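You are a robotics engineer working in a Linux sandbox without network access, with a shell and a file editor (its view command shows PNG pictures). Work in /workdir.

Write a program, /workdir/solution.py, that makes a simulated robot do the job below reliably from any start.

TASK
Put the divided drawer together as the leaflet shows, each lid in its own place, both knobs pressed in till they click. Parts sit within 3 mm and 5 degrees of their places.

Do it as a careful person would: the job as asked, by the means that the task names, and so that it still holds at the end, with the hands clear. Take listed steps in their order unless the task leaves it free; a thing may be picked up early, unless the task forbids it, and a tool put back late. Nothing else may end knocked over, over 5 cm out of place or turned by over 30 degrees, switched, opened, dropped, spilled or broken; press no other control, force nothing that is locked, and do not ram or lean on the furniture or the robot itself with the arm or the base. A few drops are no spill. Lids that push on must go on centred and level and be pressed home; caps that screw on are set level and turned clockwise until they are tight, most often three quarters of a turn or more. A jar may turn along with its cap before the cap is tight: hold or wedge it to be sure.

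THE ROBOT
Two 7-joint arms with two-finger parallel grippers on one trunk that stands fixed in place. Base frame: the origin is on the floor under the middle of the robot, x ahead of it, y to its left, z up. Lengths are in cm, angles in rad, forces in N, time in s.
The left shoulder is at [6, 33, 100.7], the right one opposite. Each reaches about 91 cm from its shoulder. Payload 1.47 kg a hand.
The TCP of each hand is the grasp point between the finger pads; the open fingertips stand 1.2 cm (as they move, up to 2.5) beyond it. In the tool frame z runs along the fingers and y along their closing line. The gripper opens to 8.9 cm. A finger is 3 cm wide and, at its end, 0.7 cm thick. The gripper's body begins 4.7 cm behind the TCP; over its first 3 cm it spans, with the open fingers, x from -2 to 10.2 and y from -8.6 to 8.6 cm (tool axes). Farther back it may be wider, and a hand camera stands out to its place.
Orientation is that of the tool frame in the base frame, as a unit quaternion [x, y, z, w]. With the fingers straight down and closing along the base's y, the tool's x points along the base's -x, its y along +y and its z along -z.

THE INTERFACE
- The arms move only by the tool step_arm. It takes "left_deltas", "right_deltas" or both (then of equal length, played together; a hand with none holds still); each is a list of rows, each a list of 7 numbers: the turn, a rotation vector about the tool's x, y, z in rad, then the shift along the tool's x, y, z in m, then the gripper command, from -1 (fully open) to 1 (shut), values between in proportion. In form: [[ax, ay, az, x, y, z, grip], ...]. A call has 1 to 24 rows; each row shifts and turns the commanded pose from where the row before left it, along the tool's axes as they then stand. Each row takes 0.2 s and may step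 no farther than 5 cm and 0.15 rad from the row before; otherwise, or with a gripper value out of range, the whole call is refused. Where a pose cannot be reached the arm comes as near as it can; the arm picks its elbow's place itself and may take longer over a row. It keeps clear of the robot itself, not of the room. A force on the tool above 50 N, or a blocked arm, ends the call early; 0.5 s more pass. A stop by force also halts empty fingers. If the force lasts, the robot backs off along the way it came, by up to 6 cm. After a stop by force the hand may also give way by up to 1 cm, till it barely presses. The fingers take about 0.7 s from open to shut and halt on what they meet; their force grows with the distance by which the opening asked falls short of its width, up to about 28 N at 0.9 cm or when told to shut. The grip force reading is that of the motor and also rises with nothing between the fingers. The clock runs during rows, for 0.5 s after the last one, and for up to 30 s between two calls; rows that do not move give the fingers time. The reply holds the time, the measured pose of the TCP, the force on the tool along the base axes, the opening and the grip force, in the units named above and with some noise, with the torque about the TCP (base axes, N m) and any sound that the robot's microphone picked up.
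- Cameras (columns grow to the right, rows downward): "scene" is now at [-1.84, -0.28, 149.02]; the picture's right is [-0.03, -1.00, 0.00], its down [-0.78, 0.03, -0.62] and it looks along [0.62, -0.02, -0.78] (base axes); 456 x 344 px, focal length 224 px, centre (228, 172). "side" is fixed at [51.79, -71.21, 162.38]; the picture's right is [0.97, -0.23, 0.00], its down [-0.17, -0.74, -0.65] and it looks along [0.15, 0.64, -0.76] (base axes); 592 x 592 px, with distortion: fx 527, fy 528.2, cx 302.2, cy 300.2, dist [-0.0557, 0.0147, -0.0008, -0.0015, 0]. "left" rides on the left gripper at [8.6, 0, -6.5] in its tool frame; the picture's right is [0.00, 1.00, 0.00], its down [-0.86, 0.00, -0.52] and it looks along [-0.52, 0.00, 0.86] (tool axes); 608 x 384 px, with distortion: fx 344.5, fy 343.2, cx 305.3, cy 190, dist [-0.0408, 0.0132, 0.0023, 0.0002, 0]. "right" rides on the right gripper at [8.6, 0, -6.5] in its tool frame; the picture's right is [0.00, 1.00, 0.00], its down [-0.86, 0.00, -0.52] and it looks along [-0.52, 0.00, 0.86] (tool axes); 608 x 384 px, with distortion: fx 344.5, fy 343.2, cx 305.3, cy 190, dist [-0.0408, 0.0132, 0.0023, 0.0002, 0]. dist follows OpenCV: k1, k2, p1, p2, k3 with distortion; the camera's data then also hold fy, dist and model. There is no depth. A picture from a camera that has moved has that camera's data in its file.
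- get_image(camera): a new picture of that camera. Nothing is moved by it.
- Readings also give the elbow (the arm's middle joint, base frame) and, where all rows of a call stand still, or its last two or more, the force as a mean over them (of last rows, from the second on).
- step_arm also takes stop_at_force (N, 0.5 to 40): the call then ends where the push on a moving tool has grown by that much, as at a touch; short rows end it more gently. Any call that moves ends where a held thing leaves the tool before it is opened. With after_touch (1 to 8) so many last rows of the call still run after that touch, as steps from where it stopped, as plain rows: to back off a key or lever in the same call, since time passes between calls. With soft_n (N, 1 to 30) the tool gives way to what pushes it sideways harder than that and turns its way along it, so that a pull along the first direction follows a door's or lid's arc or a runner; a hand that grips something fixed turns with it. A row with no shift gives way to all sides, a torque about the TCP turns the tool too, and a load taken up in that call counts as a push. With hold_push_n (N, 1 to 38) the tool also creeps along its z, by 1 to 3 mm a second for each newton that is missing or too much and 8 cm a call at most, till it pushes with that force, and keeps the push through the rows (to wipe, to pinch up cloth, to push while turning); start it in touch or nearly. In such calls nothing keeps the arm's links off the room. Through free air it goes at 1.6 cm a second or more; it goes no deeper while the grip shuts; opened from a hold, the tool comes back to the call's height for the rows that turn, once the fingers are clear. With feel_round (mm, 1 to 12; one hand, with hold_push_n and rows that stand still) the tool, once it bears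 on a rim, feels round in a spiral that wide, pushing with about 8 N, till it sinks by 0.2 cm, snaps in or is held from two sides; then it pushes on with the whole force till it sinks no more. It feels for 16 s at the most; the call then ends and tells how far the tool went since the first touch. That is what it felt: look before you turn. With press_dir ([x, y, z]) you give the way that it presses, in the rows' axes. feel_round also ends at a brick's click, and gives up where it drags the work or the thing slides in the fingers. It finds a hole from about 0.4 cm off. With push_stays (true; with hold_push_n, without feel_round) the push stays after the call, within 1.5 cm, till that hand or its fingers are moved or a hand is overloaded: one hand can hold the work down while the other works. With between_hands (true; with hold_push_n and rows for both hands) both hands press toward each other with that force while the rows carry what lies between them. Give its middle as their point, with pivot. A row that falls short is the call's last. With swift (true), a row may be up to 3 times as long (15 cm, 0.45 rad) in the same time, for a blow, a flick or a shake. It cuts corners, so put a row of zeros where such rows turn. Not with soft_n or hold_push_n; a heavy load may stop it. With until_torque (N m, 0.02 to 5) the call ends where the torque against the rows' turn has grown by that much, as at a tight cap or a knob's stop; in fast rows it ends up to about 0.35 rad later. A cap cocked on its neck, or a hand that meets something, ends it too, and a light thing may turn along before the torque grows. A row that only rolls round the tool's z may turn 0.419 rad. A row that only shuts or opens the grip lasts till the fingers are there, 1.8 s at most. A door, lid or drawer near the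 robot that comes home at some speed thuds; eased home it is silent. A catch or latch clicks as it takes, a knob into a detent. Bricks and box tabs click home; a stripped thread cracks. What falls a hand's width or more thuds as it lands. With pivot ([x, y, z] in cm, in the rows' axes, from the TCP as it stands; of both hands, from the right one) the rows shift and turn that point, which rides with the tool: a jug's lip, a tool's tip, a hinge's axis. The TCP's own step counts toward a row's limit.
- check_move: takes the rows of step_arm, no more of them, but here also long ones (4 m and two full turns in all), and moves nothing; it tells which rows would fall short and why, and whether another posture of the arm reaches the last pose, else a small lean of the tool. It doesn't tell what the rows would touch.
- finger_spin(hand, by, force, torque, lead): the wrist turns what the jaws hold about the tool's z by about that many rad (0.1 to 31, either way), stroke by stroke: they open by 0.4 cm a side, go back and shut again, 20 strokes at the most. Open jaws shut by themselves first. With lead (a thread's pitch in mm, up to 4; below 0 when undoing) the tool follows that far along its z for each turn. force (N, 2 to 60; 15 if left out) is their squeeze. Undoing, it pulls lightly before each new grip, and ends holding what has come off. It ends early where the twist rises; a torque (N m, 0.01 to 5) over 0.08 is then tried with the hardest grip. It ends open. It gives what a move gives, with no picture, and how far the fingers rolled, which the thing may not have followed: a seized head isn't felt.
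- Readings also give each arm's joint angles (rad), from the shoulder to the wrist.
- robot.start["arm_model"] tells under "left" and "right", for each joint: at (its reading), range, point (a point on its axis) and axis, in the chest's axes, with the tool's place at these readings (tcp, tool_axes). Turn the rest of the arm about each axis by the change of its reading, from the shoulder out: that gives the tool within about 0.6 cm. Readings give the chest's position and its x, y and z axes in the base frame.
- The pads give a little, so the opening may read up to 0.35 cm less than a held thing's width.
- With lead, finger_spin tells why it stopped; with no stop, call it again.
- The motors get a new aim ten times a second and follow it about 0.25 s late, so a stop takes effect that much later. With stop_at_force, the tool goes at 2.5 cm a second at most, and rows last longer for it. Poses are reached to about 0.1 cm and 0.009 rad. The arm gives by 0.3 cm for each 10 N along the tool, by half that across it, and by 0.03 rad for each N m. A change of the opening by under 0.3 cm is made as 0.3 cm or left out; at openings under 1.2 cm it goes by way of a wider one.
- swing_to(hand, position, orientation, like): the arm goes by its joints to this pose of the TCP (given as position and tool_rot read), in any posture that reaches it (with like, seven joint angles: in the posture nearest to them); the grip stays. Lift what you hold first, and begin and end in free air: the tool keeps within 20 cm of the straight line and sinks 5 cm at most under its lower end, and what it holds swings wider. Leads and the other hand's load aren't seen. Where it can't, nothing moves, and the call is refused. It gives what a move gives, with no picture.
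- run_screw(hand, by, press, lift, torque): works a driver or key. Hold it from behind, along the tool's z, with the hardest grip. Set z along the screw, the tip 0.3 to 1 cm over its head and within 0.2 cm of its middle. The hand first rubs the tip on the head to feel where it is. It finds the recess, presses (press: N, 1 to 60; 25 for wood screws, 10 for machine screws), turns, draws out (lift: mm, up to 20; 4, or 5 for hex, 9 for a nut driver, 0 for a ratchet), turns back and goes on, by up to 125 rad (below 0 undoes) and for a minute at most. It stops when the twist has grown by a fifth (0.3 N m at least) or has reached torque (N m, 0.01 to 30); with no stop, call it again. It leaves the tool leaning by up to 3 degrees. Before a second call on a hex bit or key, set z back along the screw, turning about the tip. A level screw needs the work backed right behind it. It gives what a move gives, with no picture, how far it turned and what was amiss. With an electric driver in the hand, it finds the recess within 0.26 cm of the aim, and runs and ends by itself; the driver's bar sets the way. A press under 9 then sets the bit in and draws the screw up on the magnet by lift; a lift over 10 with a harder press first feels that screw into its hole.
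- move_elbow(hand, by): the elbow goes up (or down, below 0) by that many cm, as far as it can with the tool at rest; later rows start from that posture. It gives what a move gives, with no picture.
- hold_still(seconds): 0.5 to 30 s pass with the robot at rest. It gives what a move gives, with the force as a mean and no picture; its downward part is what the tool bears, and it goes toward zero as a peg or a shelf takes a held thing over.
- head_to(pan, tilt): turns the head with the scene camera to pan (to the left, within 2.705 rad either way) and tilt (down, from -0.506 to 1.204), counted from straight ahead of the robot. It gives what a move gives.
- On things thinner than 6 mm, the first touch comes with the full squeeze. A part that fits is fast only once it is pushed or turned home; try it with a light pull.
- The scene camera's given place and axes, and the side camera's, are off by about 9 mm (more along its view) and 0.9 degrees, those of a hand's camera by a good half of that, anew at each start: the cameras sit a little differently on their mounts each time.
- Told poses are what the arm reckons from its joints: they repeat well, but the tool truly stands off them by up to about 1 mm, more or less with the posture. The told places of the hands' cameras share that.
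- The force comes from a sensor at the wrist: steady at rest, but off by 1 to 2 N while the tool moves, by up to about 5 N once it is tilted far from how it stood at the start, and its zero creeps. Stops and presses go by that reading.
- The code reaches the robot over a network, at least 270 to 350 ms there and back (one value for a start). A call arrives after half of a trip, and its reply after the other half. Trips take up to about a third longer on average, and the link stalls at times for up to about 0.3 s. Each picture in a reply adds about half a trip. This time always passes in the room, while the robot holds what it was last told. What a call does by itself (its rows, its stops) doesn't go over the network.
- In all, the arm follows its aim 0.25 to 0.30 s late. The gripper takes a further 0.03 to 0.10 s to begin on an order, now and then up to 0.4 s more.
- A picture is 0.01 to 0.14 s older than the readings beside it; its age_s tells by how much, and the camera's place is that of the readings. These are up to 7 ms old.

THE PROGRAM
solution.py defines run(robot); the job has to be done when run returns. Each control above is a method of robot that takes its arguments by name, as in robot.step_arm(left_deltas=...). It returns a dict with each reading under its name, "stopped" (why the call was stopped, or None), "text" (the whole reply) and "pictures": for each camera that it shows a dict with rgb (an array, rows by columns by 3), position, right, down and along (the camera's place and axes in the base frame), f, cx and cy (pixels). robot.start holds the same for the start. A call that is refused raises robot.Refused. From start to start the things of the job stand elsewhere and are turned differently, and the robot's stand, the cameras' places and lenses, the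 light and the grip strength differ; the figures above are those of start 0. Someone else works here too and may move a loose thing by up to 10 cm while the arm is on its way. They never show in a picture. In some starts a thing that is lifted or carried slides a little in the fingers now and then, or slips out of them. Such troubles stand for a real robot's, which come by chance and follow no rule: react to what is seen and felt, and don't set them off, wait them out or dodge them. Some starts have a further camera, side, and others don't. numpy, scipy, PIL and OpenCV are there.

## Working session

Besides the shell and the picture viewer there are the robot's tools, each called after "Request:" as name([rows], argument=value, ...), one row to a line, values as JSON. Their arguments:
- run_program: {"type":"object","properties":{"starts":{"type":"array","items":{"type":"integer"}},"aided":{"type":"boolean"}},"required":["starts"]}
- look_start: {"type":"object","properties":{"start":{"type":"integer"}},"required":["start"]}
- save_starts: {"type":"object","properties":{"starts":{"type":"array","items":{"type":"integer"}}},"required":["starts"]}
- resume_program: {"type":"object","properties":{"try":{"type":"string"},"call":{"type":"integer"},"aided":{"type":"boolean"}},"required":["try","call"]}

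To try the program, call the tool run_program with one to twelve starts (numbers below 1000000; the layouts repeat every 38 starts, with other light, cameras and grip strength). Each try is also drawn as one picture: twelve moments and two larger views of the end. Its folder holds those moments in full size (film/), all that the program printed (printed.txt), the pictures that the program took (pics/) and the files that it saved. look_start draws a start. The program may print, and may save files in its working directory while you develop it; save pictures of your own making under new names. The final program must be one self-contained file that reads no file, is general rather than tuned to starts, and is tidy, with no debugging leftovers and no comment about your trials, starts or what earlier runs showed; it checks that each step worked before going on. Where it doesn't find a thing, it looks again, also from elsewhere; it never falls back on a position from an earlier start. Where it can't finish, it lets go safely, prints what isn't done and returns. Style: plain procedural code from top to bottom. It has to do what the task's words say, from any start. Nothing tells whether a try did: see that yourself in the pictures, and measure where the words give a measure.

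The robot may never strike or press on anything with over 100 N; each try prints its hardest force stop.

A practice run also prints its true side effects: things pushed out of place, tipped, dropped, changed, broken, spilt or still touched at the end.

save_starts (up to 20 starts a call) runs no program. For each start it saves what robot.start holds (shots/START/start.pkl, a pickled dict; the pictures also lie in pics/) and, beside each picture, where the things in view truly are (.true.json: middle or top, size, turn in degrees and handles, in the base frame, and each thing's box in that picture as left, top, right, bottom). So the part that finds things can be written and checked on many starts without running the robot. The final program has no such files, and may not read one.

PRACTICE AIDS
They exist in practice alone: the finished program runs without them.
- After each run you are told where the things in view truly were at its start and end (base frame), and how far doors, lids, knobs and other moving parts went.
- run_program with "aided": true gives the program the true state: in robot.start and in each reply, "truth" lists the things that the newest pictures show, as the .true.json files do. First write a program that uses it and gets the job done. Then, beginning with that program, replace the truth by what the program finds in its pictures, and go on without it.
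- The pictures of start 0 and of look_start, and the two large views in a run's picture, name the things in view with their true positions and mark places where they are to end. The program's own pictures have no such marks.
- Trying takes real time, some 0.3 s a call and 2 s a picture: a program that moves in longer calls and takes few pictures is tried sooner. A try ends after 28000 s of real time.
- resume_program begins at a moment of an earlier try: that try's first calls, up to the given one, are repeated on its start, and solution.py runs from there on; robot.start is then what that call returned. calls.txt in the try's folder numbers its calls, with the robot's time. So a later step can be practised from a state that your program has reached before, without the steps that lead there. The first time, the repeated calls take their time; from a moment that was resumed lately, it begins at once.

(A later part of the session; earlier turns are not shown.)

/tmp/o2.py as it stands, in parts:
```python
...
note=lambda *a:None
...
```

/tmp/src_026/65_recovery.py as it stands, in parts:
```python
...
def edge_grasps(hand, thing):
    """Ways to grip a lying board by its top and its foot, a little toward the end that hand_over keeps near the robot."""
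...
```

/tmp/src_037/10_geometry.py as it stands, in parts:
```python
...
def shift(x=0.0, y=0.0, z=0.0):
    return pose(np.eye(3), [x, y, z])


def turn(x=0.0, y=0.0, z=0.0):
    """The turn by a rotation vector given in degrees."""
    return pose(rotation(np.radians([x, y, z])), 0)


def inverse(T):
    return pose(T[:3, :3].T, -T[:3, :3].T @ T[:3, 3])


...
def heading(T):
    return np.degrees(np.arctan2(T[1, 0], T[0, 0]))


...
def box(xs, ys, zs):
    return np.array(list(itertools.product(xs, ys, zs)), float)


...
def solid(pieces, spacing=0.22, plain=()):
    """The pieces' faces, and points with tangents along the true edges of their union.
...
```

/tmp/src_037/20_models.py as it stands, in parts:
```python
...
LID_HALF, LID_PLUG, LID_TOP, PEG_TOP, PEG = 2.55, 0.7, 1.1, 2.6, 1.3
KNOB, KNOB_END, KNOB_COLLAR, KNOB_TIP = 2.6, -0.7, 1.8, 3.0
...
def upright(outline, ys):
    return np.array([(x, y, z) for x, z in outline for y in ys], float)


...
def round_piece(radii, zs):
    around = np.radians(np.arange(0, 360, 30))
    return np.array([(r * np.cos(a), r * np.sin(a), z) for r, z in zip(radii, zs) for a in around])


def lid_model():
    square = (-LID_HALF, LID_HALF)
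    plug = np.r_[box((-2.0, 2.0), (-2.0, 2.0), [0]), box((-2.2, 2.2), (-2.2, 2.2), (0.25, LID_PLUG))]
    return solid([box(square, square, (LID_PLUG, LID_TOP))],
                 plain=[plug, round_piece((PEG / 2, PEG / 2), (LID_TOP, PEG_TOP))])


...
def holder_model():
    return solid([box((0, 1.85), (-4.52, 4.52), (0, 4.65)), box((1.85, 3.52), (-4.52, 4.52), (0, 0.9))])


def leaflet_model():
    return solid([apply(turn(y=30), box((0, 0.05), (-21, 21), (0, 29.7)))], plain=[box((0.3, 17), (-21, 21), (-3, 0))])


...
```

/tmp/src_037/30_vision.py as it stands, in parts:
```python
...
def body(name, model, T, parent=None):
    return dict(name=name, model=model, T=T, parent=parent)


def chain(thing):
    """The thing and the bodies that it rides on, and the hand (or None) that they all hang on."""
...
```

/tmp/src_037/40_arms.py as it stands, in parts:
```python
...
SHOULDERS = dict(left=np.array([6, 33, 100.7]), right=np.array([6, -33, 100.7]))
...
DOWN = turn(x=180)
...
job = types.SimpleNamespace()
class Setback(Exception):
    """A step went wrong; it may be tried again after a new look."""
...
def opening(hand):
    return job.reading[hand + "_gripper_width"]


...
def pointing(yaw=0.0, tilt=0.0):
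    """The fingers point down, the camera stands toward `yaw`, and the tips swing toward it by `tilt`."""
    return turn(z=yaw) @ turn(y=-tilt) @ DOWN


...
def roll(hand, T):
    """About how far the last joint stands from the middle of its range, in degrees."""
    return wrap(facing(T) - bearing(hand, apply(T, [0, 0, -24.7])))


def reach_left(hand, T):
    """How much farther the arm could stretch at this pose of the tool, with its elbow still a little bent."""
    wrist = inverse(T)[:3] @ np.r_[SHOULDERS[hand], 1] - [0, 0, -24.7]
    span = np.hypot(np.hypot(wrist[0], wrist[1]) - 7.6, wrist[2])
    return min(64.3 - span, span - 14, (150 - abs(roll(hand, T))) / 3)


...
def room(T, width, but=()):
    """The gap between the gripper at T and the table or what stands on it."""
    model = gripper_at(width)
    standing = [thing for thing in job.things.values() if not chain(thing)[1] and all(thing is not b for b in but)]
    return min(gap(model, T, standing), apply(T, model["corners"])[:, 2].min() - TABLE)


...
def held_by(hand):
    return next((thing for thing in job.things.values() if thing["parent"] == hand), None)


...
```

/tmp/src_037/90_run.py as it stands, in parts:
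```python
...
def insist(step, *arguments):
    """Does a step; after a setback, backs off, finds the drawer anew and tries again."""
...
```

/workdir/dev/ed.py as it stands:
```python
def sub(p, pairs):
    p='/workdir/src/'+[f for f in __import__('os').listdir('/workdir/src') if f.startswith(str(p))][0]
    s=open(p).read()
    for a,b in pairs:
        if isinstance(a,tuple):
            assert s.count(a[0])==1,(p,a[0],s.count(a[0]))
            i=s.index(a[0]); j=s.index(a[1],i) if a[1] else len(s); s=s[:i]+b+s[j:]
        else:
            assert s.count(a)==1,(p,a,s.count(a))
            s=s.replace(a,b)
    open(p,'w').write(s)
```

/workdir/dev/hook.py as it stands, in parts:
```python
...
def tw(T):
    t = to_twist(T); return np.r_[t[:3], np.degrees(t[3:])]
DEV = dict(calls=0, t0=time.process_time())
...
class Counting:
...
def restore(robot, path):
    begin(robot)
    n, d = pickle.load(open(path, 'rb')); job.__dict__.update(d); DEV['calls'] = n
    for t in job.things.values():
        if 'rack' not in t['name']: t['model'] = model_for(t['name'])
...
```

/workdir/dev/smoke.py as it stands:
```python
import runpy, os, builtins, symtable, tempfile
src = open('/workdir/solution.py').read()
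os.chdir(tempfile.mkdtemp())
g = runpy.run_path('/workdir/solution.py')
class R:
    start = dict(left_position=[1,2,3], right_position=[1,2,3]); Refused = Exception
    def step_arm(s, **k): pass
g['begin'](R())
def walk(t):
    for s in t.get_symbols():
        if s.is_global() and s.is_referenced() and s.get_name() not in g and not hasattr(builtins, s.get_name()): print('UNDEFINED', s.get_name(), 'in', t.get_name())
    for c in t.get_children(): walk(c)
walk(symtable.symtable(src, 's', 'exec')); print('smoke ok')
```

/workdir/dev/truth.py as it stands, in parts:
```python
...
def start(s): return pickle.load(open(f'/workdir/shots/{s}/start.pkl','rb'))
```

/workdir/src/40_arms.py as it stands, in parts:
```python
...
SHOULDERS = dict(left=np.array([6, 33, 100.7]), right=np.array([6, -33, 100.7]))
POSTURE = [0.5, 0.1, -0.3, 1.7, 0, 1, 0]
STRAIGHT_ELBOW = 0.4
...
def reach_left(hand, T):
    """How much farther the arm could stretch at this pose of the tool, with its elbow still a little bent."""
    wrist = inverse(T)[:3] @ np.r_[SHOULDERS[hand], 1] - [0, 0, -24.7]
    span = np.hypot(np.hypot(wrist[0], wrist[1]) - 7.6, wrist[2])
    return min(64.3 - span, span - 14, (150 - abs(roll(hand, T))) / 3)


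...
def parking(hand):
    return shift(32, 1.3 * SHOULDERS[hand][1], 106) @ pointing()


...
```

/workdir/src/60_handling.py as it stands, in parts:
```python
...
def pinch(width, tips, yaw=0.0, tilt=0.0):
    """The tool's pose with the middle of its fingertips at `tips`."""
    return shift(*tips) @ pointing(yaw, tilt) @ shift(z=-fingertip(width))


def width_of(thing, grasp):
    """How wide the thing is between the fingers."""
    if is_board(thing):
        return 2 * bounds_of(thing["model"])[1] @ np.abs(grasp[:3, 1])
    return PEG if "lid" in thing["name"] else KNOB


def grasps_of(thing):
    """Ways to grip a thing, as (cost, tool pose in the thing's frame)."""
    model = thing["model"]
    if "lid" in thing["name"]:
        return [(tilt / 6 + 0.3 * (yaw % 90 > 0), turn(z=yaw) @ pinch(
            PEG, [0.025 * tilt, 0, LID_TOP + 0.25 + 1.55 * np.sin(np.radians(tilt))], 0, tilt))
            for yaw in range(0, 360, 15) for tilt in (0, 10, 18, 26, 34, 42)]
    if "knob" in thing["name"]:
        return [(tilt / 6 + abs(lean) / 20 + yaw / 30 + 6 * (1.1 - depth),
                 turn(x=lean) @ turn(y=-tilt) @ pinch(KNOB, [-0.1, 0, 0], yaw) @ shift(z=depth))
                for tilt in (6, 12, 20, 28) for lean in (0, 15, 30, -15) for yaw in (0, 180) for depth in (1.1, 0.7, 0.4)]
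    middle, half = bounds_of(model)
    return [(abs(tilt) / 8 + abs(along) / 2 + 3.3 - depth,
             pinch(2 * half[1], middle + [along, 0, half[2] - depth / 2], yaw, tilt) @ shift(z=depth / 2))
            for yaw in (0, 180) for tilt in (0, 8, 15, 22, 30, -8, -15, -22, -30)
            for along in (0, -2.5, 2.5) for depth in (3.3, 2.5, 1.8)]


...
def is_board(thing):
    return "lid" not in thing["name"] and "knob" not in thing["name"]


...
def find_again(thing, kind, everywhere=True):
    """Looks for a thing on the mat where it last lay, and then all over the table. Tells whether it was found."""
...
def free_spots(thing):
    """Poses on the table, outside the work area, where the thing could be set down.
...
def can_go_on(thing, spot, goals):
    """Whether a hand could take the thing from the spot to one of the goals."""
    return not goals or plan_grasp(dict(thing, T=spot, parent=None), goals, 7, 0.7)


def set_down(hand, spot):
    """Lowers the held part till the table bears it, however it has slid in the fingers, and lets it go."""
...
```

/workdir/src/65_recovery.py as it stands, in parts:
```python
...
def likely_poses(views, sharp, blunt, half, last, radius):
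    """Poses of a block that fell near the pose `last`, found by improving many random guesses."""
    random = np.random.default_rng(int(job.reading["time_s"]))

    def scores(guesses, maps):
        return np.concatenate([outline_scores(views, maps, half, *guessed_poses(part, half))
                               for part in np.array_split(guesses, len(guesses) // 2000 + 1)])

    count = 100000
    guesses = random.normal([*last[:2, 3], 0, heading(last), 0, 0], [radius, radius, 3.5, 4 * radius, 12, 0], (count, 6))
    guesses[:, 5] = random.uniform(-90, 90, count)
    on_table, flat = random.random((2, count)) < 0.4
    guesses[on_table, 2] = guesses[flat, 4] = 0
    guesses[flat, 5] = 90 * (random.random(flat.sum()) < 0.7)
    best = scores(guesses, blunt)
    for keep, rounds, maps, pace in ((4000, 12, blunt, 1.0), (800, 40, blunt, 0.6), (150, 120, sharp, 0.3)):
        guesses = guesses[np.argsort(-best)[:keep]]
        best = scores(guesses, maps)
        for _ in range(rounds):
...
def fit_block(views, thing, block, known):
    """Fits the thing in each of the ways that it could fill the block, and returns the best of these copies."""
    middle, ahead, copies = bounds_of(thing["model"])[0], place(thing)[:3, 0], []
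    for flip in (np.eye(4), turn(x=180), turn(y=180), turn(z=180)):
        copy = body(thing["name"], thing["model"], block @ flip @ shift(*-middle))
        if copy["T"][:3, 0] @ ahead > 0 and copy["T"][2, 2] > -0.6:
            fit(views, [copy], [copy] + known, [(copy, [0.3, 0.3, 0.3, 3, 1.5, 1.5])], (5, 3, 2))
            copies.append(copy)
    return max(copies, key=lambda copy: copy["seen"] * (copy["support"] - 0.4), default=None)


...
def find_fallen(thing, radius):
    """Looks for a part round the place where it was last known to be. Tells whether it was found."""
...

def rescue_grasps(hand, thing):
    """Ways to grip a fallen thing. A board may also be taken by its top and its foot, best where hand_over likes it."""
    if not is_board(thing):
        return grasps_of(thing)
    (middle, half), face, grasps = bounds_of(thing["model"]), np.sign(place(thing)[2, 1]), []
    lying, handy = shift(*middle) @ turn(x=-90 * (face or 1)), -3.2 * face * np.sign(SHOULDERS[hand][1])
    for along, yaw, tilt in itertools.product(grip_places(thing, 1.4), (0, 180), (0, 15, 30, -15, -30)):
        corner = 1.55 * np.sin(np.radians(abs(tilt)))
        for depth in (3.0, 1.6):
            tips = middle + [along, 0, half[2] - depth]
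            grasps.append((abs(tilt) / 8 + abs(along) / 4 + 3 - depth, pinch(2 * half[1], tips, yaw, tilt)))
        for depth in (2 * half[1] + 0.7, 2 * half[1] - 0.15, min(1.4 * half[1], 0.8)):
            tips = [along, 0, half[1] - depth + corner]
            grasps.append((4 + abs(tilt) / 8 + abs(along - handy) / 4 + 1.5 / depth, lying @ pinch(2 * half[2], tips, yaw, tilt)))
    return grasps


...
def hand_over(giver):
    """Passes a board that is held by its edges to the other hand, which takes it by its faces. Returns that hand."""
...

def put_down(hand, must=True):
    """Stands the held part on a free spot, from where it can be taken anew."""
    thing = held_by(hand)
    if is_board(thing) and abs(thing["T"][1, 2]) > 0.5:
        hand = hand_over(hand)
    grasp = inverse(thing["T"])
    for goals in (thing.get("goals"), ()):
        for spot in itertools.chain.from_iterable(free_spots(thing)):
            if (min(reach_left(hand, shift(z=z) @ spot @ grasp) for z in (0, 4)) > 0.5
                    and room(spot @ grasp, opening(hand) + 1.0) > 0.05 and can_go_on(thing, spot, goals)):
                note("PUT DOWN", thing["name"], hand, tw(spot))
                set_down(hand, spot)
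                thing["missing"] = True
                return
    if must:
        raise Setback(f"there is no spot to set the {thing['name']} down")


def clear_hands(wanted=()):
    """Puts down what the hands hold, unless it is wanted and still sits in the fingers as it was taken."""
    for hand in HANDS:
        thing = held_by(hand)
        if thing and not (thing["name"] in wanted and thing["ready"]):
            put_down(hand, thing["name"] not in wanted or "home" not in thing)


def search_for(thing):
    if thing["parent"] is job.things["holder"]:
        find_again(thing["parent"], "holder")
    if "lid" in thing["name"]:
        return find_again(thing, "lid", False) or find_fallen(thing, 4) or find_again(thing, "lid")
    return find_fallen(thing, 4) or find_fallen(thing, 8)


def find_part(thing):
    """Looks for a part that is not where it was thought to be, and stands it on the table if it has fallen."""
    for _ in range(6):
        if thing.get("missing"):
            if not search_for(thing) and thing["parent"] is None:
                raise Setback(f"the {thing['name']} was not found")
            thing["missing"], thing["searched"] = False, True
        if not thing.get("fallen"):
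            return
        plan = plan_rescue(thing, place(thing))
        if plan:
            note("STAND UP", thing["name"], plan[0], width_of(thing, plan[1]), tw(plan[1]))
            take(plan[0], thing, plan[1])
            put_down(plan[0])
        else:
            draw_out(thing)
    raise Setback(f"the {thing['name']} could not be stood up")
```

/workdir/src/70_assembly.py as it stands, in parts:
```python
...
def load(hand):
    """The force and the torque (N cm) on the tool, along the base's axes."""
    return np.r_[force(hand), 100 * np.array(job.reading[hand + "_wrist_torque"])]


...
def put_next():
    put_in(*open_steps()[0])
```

View /workdir/v/a.png

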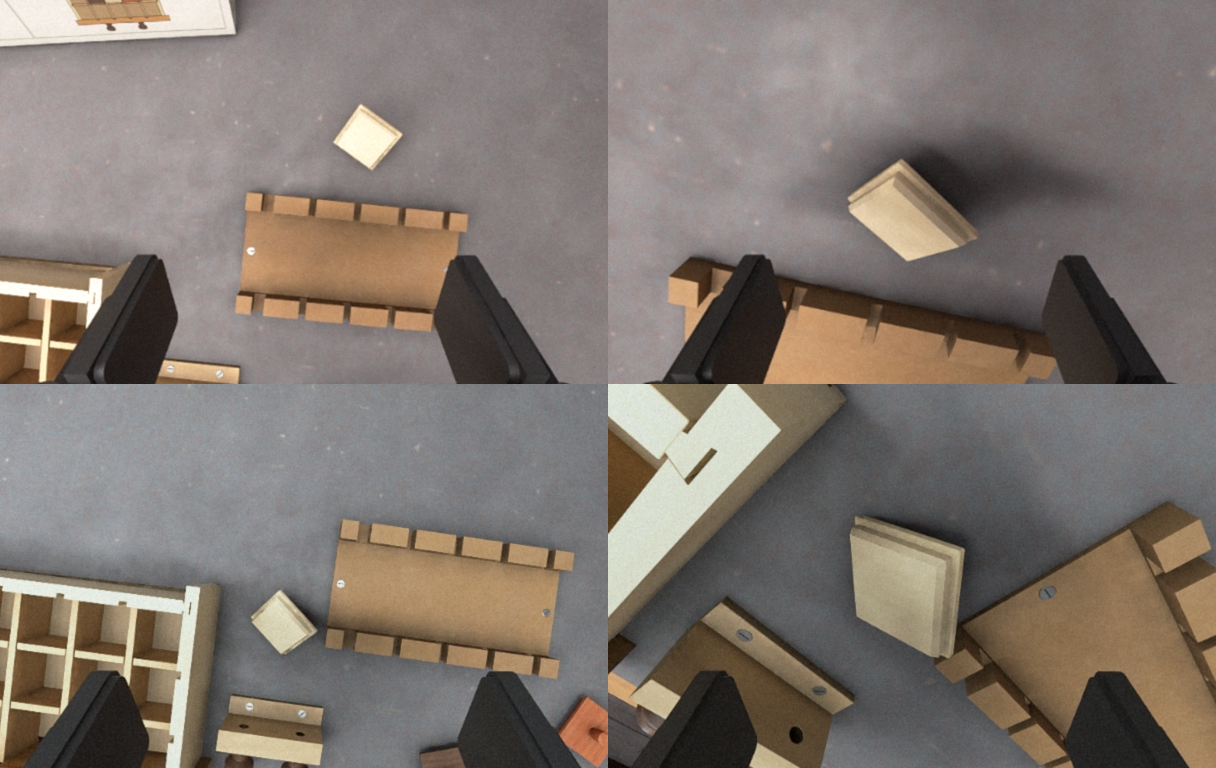

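```bash
cd /workdir; grep -n -A52 "^def solid" src/10_geometry.py | cut -c1-150; sed -n 103,109p src/20_models.py; sed -n 135,160p src/20_models.py; grep -n -A5 "^def bounds_of" src/*.py; sed -n '/^\[72[0-9]\]/,/^\[790\]/p' runs/040_start430/log.txt | grep -v "fallen?" | cut -c1-150 | head -20
```

```text
108:def solid(pieces, spacing=0.22, plain=()):
109-    """The pieces' faces, and points with tangents along the true edges of their union.
110-
111-    Pieces in `plain` hide things and stand in the way, but give no edges.
112-    """
113-    faces = np.array([faces_of(piece) for piece in list(pieces) + list(plain)])
114-    points, tangents, edges = [np.zeros((0, 3))], [np.zeros((0, 3))], [np.zeros(0, int)]
115-    ring = np.radians(np.arange(3, 360, 10))
116-    for corners, own in zip(pieces, faces):
117-        touching = np.abs(corners @ own[:, :3].T + own[:, 3]) < 1e-5
118-        for i, j in itertools.combinations(range(len(corners)), 2):
119-            length = np.linalg.norm(corners[j] - corners[i])
120-            if (touching[i] & touching[j]).sum() < 2 or length < 0.29:
121-                continue
122-            tangent = (corners[j] - corners[i]) / length
123-            count = max(2, int(round(length / spacing)))
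124-            along = corners[i] + np.outer(np.linspace(0.13, length - 0.13, count), tangent)
125-            normal = own[touching[i] & touching[j]][0, :3]
126-            around = 0.02 * (np.outer(np.cos(ring), normal) + np.outer(np.sin(ring), np.cross(tangent, normal)))
127-            filled = (depth_inside(faces, (along[:, None] + around).reshape(-1, 3)) > 0).reshape(count, -1).sum(1)
128-            along = along[(np.abs(filled - 18) > 2) & (filled < 34)]
129-            points.append(along)
130-            tangents.append(np.tile(tangent, (len(along), 1)))
131-            edges.append(np.full(len(along), len(edges)))
132-    points, tangents, edges = np.vstack(points), np.vstack(tangents), np.concatenate(edges)
133-    _, first = np.unique(np.round(points, 2) + 0.0, axis=0, return_index=True)
134-    first.sort()
135-    corners = np.vstack(list(pieces) + list(plain))
136-    return dict(pieces=list(pieces) + list(plain), faces=faces, points=points[first], tangents=tangents[first],
137-                edges=edges[first], corners=corners, low=corners.min(0), high=corners.max(0))
138-
139-
140-def bounds_of(model):
141-    """The middle and the half sizes of the model's main block."""
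142-    corners = np.vstack(model["pieces"][:model.get("main")])
143-    return (corners.max(0) + corners.min(0)) / 2, (corners.max(0) - corners.min(0)) / 2
144-
145-

def lid_model():
    square = (-LID_HALF, LID_HALF)
    plug = np.r_[box((-2.0, 2.0), (-2.0, 2.0), [0]), box((-2.2, 2.2), (-2.2, 2.2), (0.25, LID_PLUG))]
    return solid([box(square, square, (LID_PLUG, LID_TOP))],
                 plain=[plug, round_piece((PEG / 2, PEG / 2), (LID_TOP, PEG_TOP))])


def leaflet_model():
    return solid([apply(turn(y=30), box((0, 0.05), (-21, 21), (0, 29.7)))], plain=[box((0.3, 17), (-21, 21), (-3, 0))])


def fingertip(opening):
    """How far the fingertips stand beyond the TCP."""
    return np.sqrt(5.5 ** 2 - (opening / 2 - 0.9) ** 2) - 3.0


def gripper_model(opening):
    """In the tool's frame. Its points cover the surface, to measure the room around it."""
    tip, y = fingertip(opening), opening / 2
    pad = np.r_[box((-1.55, 1.55), (y, y + 0.75), [tip]), box((-1.55, 1.55), (y, y + 1.3), [tip - 3.7])]
    knuckle = np.r_[box((-2, 2), (y + 0.1, y + 1.6), [tip - 3.7]), box((-2, 2), (y + 0.1, y + 3.6), [tip - 6]),
                    box((-2, 2), (0, y + 4.1), [-7.5])]
    trunk = [box((-4, 4), (-6.5, 6.5), (-16, -7.5)), box((4, 10.4), (-4.8, 4.8), (-12, -4.7)),
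             box((-5.5, 5.5), (-5.5, 5.5), (-30, -16))]
    fingers = [piece * [1, sign, 1] for piece in (pad, knuckle) for sign in (-1, 1)]
    model = solid([], plain=fingers + trunk)
    model["fingers"] = solid([], plain=[piece + [0.15, 0, 0.1] for piece in fingers])
    model["points"] = np.unique([a + share * (b - a) for piece in model["pieces"]
                                 for a, b in itertools.combinations(piece, 2) for share in (0, 0.5, 1)], axis=0)
    return model


src/10_geometry.py:140:def bounds_of(model):
src/10_geometry.py-141-    """The middle and the half sizes of the model's main block."""
src/10_geometry.py-142-    corners = np.vstack(model["pieces"][:model.get("main")])
src/10_geometry.py-143-    return (corners.max(0) + corners.min(0)) / 2, (corners.max(0) - corners.min(0)) / 2
src/10_geometry.py-144-
src/10_geometry.py-145-
[720] take cherry lid right [-0.073  0.174 -0.076 -0.039 -0.007 -0.2  ] 0.803 0.584 117
[725] gripped 1.27 24.1 [0.16 0.52 0.33]
[726]   first 0.843 [-0.031  0.045  0.005  0.141 -0.087 -0.138]
[728] STOP step_arm stopped in row 11 (right hand): the held thing left the tool; the commanded pose is now the measured one
[728] SETBACK the right arm was stopped: stopped in row 11 (right hand): the held thing left the tool; the commanded pose is now the measured one
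[742] FOUND cherry lid [ 45.342 -29.217  76.04    2.057  -2.47   74.691] from [ 45.754 -23.021  82.559  -0.079  -0.163 117.271]
[742] STAND UP cherry lid right 1.3 [   0.      -0.       3.844  127.279 -127.279   -0.   ]
[745] take cherry lid right [-0.036  0.16  -0.206 -0.617  2.03  -0.267] 0.983 0.988 117
[750] gripped 1.27 24.0 [-0.16  0.38  0.67]
[751]   first 0.883 [-0.034 -0.014  0.068  0.312  0.006  0.157]
[752] PUT DOWN cherry lid right [34.06  31.412 74.     0.     0.    90.   ]
[754] SOUND right hand out of reach, approached as far as the arm can: row 1 (row 1: the arm would meet the other arm; short by 1.0 cm and 0.0 rad)
[755] SOUND right hand out of reach, approached as far as the arm can: row 1 (row 1: the arm would meet the other arm; short by 1.0 cm and 0.0 rad)
[756] SOUND right hand out of reach, approached as far as the arm can: row 1 (row 1: the arm would meet the other arm; short by 1.0 cm and 0.0 rad)
[756] SETBACK the right arm does not get there
[757] SOUND right hand out of reach, approached as far as the arm can: row 1 (row 1: the arm would meet the other arm; short by 0.4 cm and 0.0 rad)
[758] SOUND right hand out of reach, approached as far as the arm can: row 1 (row 1: the arm would meet the other arm; short by 1.9 cm and 0.0 rad)
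[759] STOP step_arm stopped in row 19 (right hand): the held thing left the tool; the commanded pose is now the measured one
[759] SOUND heard: thud
[759] SETBACK the right arm was stopped: stopped in row 19 (right hand): the held thing left the tool; the commanded pose is now the measured one
```

```bash
cd /workdir; grep -n '"main"\|main=' src/*.py; grep -n -A14 "^def make_models" src/*.py | cut -c1-170; grep -n "bounds_of" src/*.py | cut -c1-140
```

```text
src/10_geometry.py:142:    corners = np.vstack(model["pieces"][:model.get("main")])
src/30_vision.py:262:    corners = apply(T, np.vstack(model["pieces"][:model.get("main")]))
src/50_survey.py:17:    models["lid"]["main"] = models["holder"]["main"] = 1
src/50_survey.py:12:def make_models():
src/50_survey.py-13-    models = {"bottom": bottom_model(), "left side": side_model(-1), "right side": side_model(1),
src/50_survey.py-14-              "back": back_model(), "front": front_model(), "lid": lid_model(), "knob": knob_model(),
src/50_survey.py-15-              "long divider": divider_model(26.1, COLUMNS, True), "short divider": divider_model(15.7, ROWS, False),
src/50_survey.py-16-              "holder": holder_model(), "leaflet": leaflet_model()}
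src/50_survey.py-17-    models["lid"]["main"] = models["holder"]["main"] = 1
src/50_survey.py-18-    return models
src/50_survey.py-19-
src/50_survey.py-20-
src/50_survey.py-21-def model_for(name):
src/50_survey.py-22-    return next(model for kind, model in job.models.items() if kind in name)
src/50_survey.py-23-
src/50_survey.py-24-
src/50_survey.py-25-def add(name, T, parent=None, model=None):
src/50_survey.py-26-    job.things[name] = body(name, model or model_for(name), T, parent)
src/10_geometry.py:140:def bounds_of(model):
src/60_handling.py:24:        return 2 * bounds_of(thing["model"])[1] @ np.abs(grasp[:3, 1])
src/60_handling.py:39:    middle, half = bounds_of(model)
src/60_handling.py:93:    middle, axes = bounds_of(thing["model"])[0], T[:3, :3]
src/60_handling.py:125:    if is_board(thing) and abs(inverse(T)[0, 3] - bounds_of(thing["model"])[0][0]) > 1.5:
src/65_recovery.py:95:    middle, ahead, copies = bounds_of(thing["model"])[0], place(thing)[:3, 0], []
src/65_recovery.py:106:    (middle, half), last = bounds_of(thing["model"]), place(thing)
src/65_recovery.py:165:    half = bounds_of(thing["model"])[1]
src/65_recovery.py:174:    (middle, half), face, grasps = bounds_of(thing["model"]), np.sign(place(thing)[2, 1]), []
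src/65_recovery.py:207:    here, (middle, half), contacts = place(thing), bounds_of(thing["model"]), []
src/65_recovery.py:246:    hold, (middle, half) = inverse(thing["T"]), bounds_of(thing["model"])
```

```bash
cd /workdir; cat > /tmp/e.py <<'E'
exec(open('/workdir/dev/ed.py').read())
sub(20,[(('def lid_model():','def leaflet_model'),'''def lid_model(underside=False):
    """The plug's edges count only in the model of the underside, since they lie in shadow while the lid is upright."""
    square = (-LID_HALF, LID_HALF)
    plate, peg = box(square, square, (LID_PLUG, LID_TOP)), round_piece((PEG / 2, PEG / 2), (LID_TOP, PEG_TOP))
    plug = np.r_[box((-2.0, 2.0), (-2.0, 2.0), [0]), box((-2.2, 2.2), (-2.2, 2.2), (0.25, LID_PLUG))]
    return solid([plate, plug], plain=[peg]) if underside else solid([plate], plain=[plug, peg])


''')])
sub(50,[('"holder": holder_model(), "leaflet": leaflet_model()}','"holder": holder_model(), "leaflet": leaflet_model(), "underside": lid_model(True)}')])
sub(40,[('''    """How much farther the arm could stretch at this pose of the tool, with its elbow still a little bent."""
''','''    """How much farther the arm could go at this pose of the tool, with its elbow bent and the other arm parked."""
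'''),
('''    return min(64.3 - span, span - 14, (150 - abs(roll(hand, T))) / 3)''','''    apart = np.hypot(T[0, 3] - PARKING[0], T[1, 3] + np.sign(SHOULDERS[hand][1]) * PARKING[1])
    return min(64.3 - span, span - 14, (150 - abs(roll(hand, T))) / 3, apart - 19)'''),
('''    return shift(32, 1.3 * SHOULDERS[hand][1], 106) @ pointing()''','''    return shift(*(PARKING * [1, np.sign(SHOULDERS[hand][1]), 1])) @ pointing()'''),
('POSTURE = ','PARKING = np.array([32, 43, 106])\nPOSTURE = ')])
sub(60,[('''    return PEG if "lid" in thing["name"] else KNOB
''','''    if "lid" in thing["name"]:
        return PEG if grasp[2, 2] < -0.6 else 2 * LID_HALF
    return KNOB
''')])
sub(65,[('''    count = 100000
    guesses = random.normal([*last[:2, 3], 0, heading(last), 0, 0], [radius, radius, 3.5, 4 * radius, 12, 0], (count, 6))
''','''    count, spin = 100000, 4 * radius if half[0] > 2 * half[1] else 90
    guesses = random.normal([*last[:2, 3], 0, heading(last), 0, 0], [radius, radius, 3.5, spin, 12, 0], (count, 6))
'''),
('''    for flip in (np.eye(4), turn(x=180), turn(y=180), turn(z=180)):
        copy = body(thing["name"], thing["model"], block @ flip @ shift(*-middle))
        if copy["T"][:3, 0] @ ahead > 0 and copy["T"][2, 2] > -0.6:
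''','''    model = thing["model"] if is_board(thing) else job.models["underside"]
    for flip in (np.eye(4), turn(x=180), turn(y=180), turn(z=180)):
        copy = body(thing["name"], model, block @ flip @ shift(*-middle))
        if copy["T"][:3, 0] @ ahead > 0 and (copy["T"][2, 2] > -0.6 or not is_board(thing)):
'''),
('''def rescue_grasps(hand, thing):
    """Ways to grip a fallen thing. A board may also be taken by its top and its foot, best where hand_over likes it."""
    if not is_board(thing):
        return grasps_of(thing)
''','''def edge_grasps():
    """Ways to grip a lid by two edges; those that let the hand turn it nearest to upright cost least."""
    return [(6 + max(0, abs(tilt) - (110 if tilt > 0 else 80)) / 6 - depth,
             pinch(2 * LID_HALF, [0, 0, (LID_PLUG + LID_TOP) / 2], yaw, tilt) @ shift(z=depth))
            for yaw in range(0, 360, 90) for tilt in range(-170, 171, 10) if abs(tilt) > 65 for depth in (0.8, 0, -0.8)]


def rescue_grasps(hand, thing):
    """Ways to grip a fallen thing. A board may also be taken by its top and its foot, best where hand_over likes it."""
    if not is_board(thing):
        return grasps_of(thing) + edge_grasps()
'''),
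(('def put_down(hand, must=True):','def clear_hands'),'''def tipped_spots(hand):
    """Poses in which a lid that is held by its edges stands on the lower one, leaning so as to fall onto its plug."""
    lid = held_by(hand)
    grasp = inverse(lid["T"])
    down = grasp[:3, 2] * [1, 1, 0] / np.linalg.norm(grasp[:2, 2])
    edge = shift(*(LID_HALF * down))
    for lean, (spot, *_) in itertools.product((52, 62, 72, 105), free_spots(lid)):
        tipped = edge @ turn(*(lean * np.cross([0, 0, 1], down))) @ inverse(edge) @ shift(z=-LID_PLUG)
        if (tipped @ grasp)[2, 2] < -0.48:
            poses = [spot @ turn(z=yaw) @ tipped for yaw in range(0, 360, 30)]
            yield from sorted(poses, key=lambda T: abs(roll(hand, T @ grasp)))[:5]


def put_down(hand, must=True):
    """Stands the held part on a free spot, from where it can be taken anew."""
    thing = held_by(hand)
    if is_board(thing) and abs(thing["T"][1, 2]) > 0.5:
        hand = hand_over(hand)
    grasp = inverse(thing["T"])
    tipped = "lid" in thing["name"] and width_of(thing, grasp) > PEG
    for goals in [()] if tipped else [thing.get("goals"), ()]:
        for spot in tipped_spots(hand) if tipped else itertools.chain.from_iterable(free_spots(thing)):
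            if (min(reach_left(hand, shift(z=z) @ spot @ grasp) for z in (0, 4)) > 0.5
                    and room(spot @ grasp, opening(hand) + 1.0) > 0.05 and can_go_on(thing, spot, goals)):
                note("PUT DOWN", thing["name"], hand, tw(spot))
                set_down(hand, spot)
                thing["missing"] = True
                return
    if must:
        raise Setback(f"there is no spot to set the {thing['name']} down")


'''),
(('def search_for(thing):','def find_part'),'''def find_lid(lid, everywhere):
    """One picture shows where a lid lies; it takes several to tell which way up."""
    spotted = find_again(lid, "lid", everywhere)
    return find_fallen(lid, 2 if spotted else 8 if everywhere else 4) or spotted


def search_for(thing):
    if thing["parent"] is job.things["holder"]:
        find_again(thing["parent"], "holder")
    if "lid" in thing["name"]:
        return find_lid(thing, False) or find_lid(thing, True)
    return find_fallen(thing, 4) or find_fallen(thing, 8)


''')])
E
python3 /tmp/e.py
cat > dev/r13.py <<'E'
CASES = {}
def run(robot):
    key = min(CASES, key=lambda k: abs(CASES[k][4] - robot.start['time_s']))
    folder, (ck, n, name, hand, _) = '/workdir/runs/' + key, CASES[key]
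    restore(Counting(robot), f'{folder}/ck_{ck}.pkl')
    d = pickle.load(open(f'{folder}/view{n:03d}.pkl', 'rb')); DEV['calls'] = n
    for k, (T, p) in d['things'].items():
        job.things[k]['T'] = T; job.things[k]['parent'] = job.things[p] if p else None
    job.things[name]['missing'] = True; job.busy = hand
    once = [1]
    def step():
        if once: once.pop(); raise Setback('resumed')
        put_next()
    try:
        insist(step)
    except Setback as e:
        note('GAVE UP', e)
E
for x in "420 883" "428 646"; do set -- $x; grep CHECKPOINT runs/040_start$1/log.txt | tail -1; sed -n ${2}p runs/040_start$1/calls.txt; done
```

```text
[862] CHECKPOINT s9 cpu 160.781 robot time 1846.7
883 1890.6 s get_image
[625] CHECKPOINT s9 cpu 90.482 robot time 1270.2
646 1316.0 s get_image
```

```bash
cd /workdir; cat dev/r13.py; cat dev/build.sh; cat dev/hook.py; wc -l src/*.py; ls runs | tail -5
```

```text
CASES = {}
def run(robot):
    key = min(CASES, key=lambda k: abs(CASES[k][4] - robot.start['time_s']))
    folder, (ck, n, name, hand, _) = '/workdir/runs/' + key, CASES[key]
    restore(Counting(robot), f'{folder}/ck_{ck}.pkl')
    d = pickle.load(open(f'{folder}/view{n:03d}.pkl', 'rb')); DEV['calls'] = n
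    for k, (T, p) in d['things'].items():
        job.things[k]['T'] = T; job.things[k]['parent'] = job.things[p] if p else None
    job.things[name]['missing'] = True; job.busy = hand
    once = [1]
    def step():
        if once: once.pop(); raise Setback('resumed')
        put_next()
    try:
        insist(step)
    except Setback as e:
        note('GAVE UP', e)
#!/bin/bash
# dev/build.sh tail.py  -> solution.py with dev hooks
cd /workdir; cat src/*.py dev/hook.py "$@" > solution.py; python3 -c "import ast;ast.parse(open('solution.py').read())"
python3 dev/smoke.py
# ---- development hooks (not part of the final program)
import pickle, time, os
np.set_printoptions(precision=3, suppress=True, linewidth=200)
def tw(T):
    t = to_twist(T); return np.r_[t[:3], np.degrees(t[3:])]
DEV = dict(calls=0, t0=time.process_time())
def note(*a):
    print(f"[{DEV['calls']}]", *[round(float(x), 3) if isinstance(x, (float, np.floating)) else np.array(x) if isinstance(x, list) else x for x in a], file=DEV.get('out') or open('log.txt', 'a'))
class Counting:
    def __init__(s, r): s._r = r; s.start = r.start; s.Refused = r.Refused
    def __getattr__(s, n):
        f = getattr(s._r, n)
        def g(**k):
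            DEV['calls'] += 1
            r = f(**k)
            if r.get('stopped'): note('STOP', n, r['stopped'][:150])
            t = r.get('text', '')
            for h in HANDS:
                if (h + '_deltas' in k or k.get('hand') == h) and h + '_elbow' in r:
                    print(DEV['calls'], n, h, np.round(r[h + '_position']), np.round(r[h + '_joint angles'], 2), np.round(r[h + '_elbow']), file=open('joints.txt', 'a'))
            for l in t.split('\n'):
                if 'out of reach' in l or 'sound' in l.lower() or 'click' in l.lower() or 'thud' in l.lower() or 'heard' in l.lower(): note('SOUND', l[:200])
            return r
        return g
def things_state():
    return {n: (t['T'].copy(), t['parent']['name'] if isinstance(t['parent'], dict) else t['parent']) for n, t in job.things.items()}
_look = look
def dump_view(v):
    pickle.dump(dict(hand=v['hand'], told=v['told'], hands=v['hands'], mount=v['mount']['T'], error=v['error']['T'], opening=v['opening'], things=things_state()), open(f"view{v['n']:03d}.pkl", 'wb'))
def look(hand):
    v = _look(hand); v['n'] = DEV['calls']; v['opening'] = opening(hand)
    dump_view(v)
    return v
_refine = refine
def refine(views, *a, **k):
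    r = _refine(views, *a, **k)
    for v in views:
        if 'n' in v: dump_view(v)
    return r
def checkpoint(name):
    d = {k: v for k, v in job.__dict__.items() if k not in ('robot', 'reading', 'models', 'grippers')}
    pickle.dump((DEV['calls'], d), open(f'ck_{name}.pkl', 'wb')); note('CHECKPOINT', name, 'cpu', time.process_time() - DEV['t0'], 'robot time', job.reading['time_s'])
def restore(robot, path):
    begin(robot)
    n, d = pickle.load(open(path, 'rb')); job.__dict__.update(d); DEV['calls'] = n
    for t in job.things.values():
        if 'rack' not in t['name']: t['model'] = model_for(t['name'])
def show(*names):
    for n, t in job.things.items():
        if not names or n in names: note('   ', n, tw(place(t)), round(t.get('support', -1), 2))

_begin = begin
def begin(robot):
    _begin(robot if isinstance(robot, Counting) or not hasattr(robot, 'step_arm') else Counting(robot))
   145 src/10_geometry.py
   136 src/20_models.py
   303 src/30_vision.py
   292 src/40_arms.py
   224 src/50_survey.py
   404 src/60_handling.py
   356 src/65_recovery.py
   477 src/70_assembly.py
   106 src/90_run.py
  2443 total
040_start428
040_start429
040_start430
040_start431
040_start432
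```

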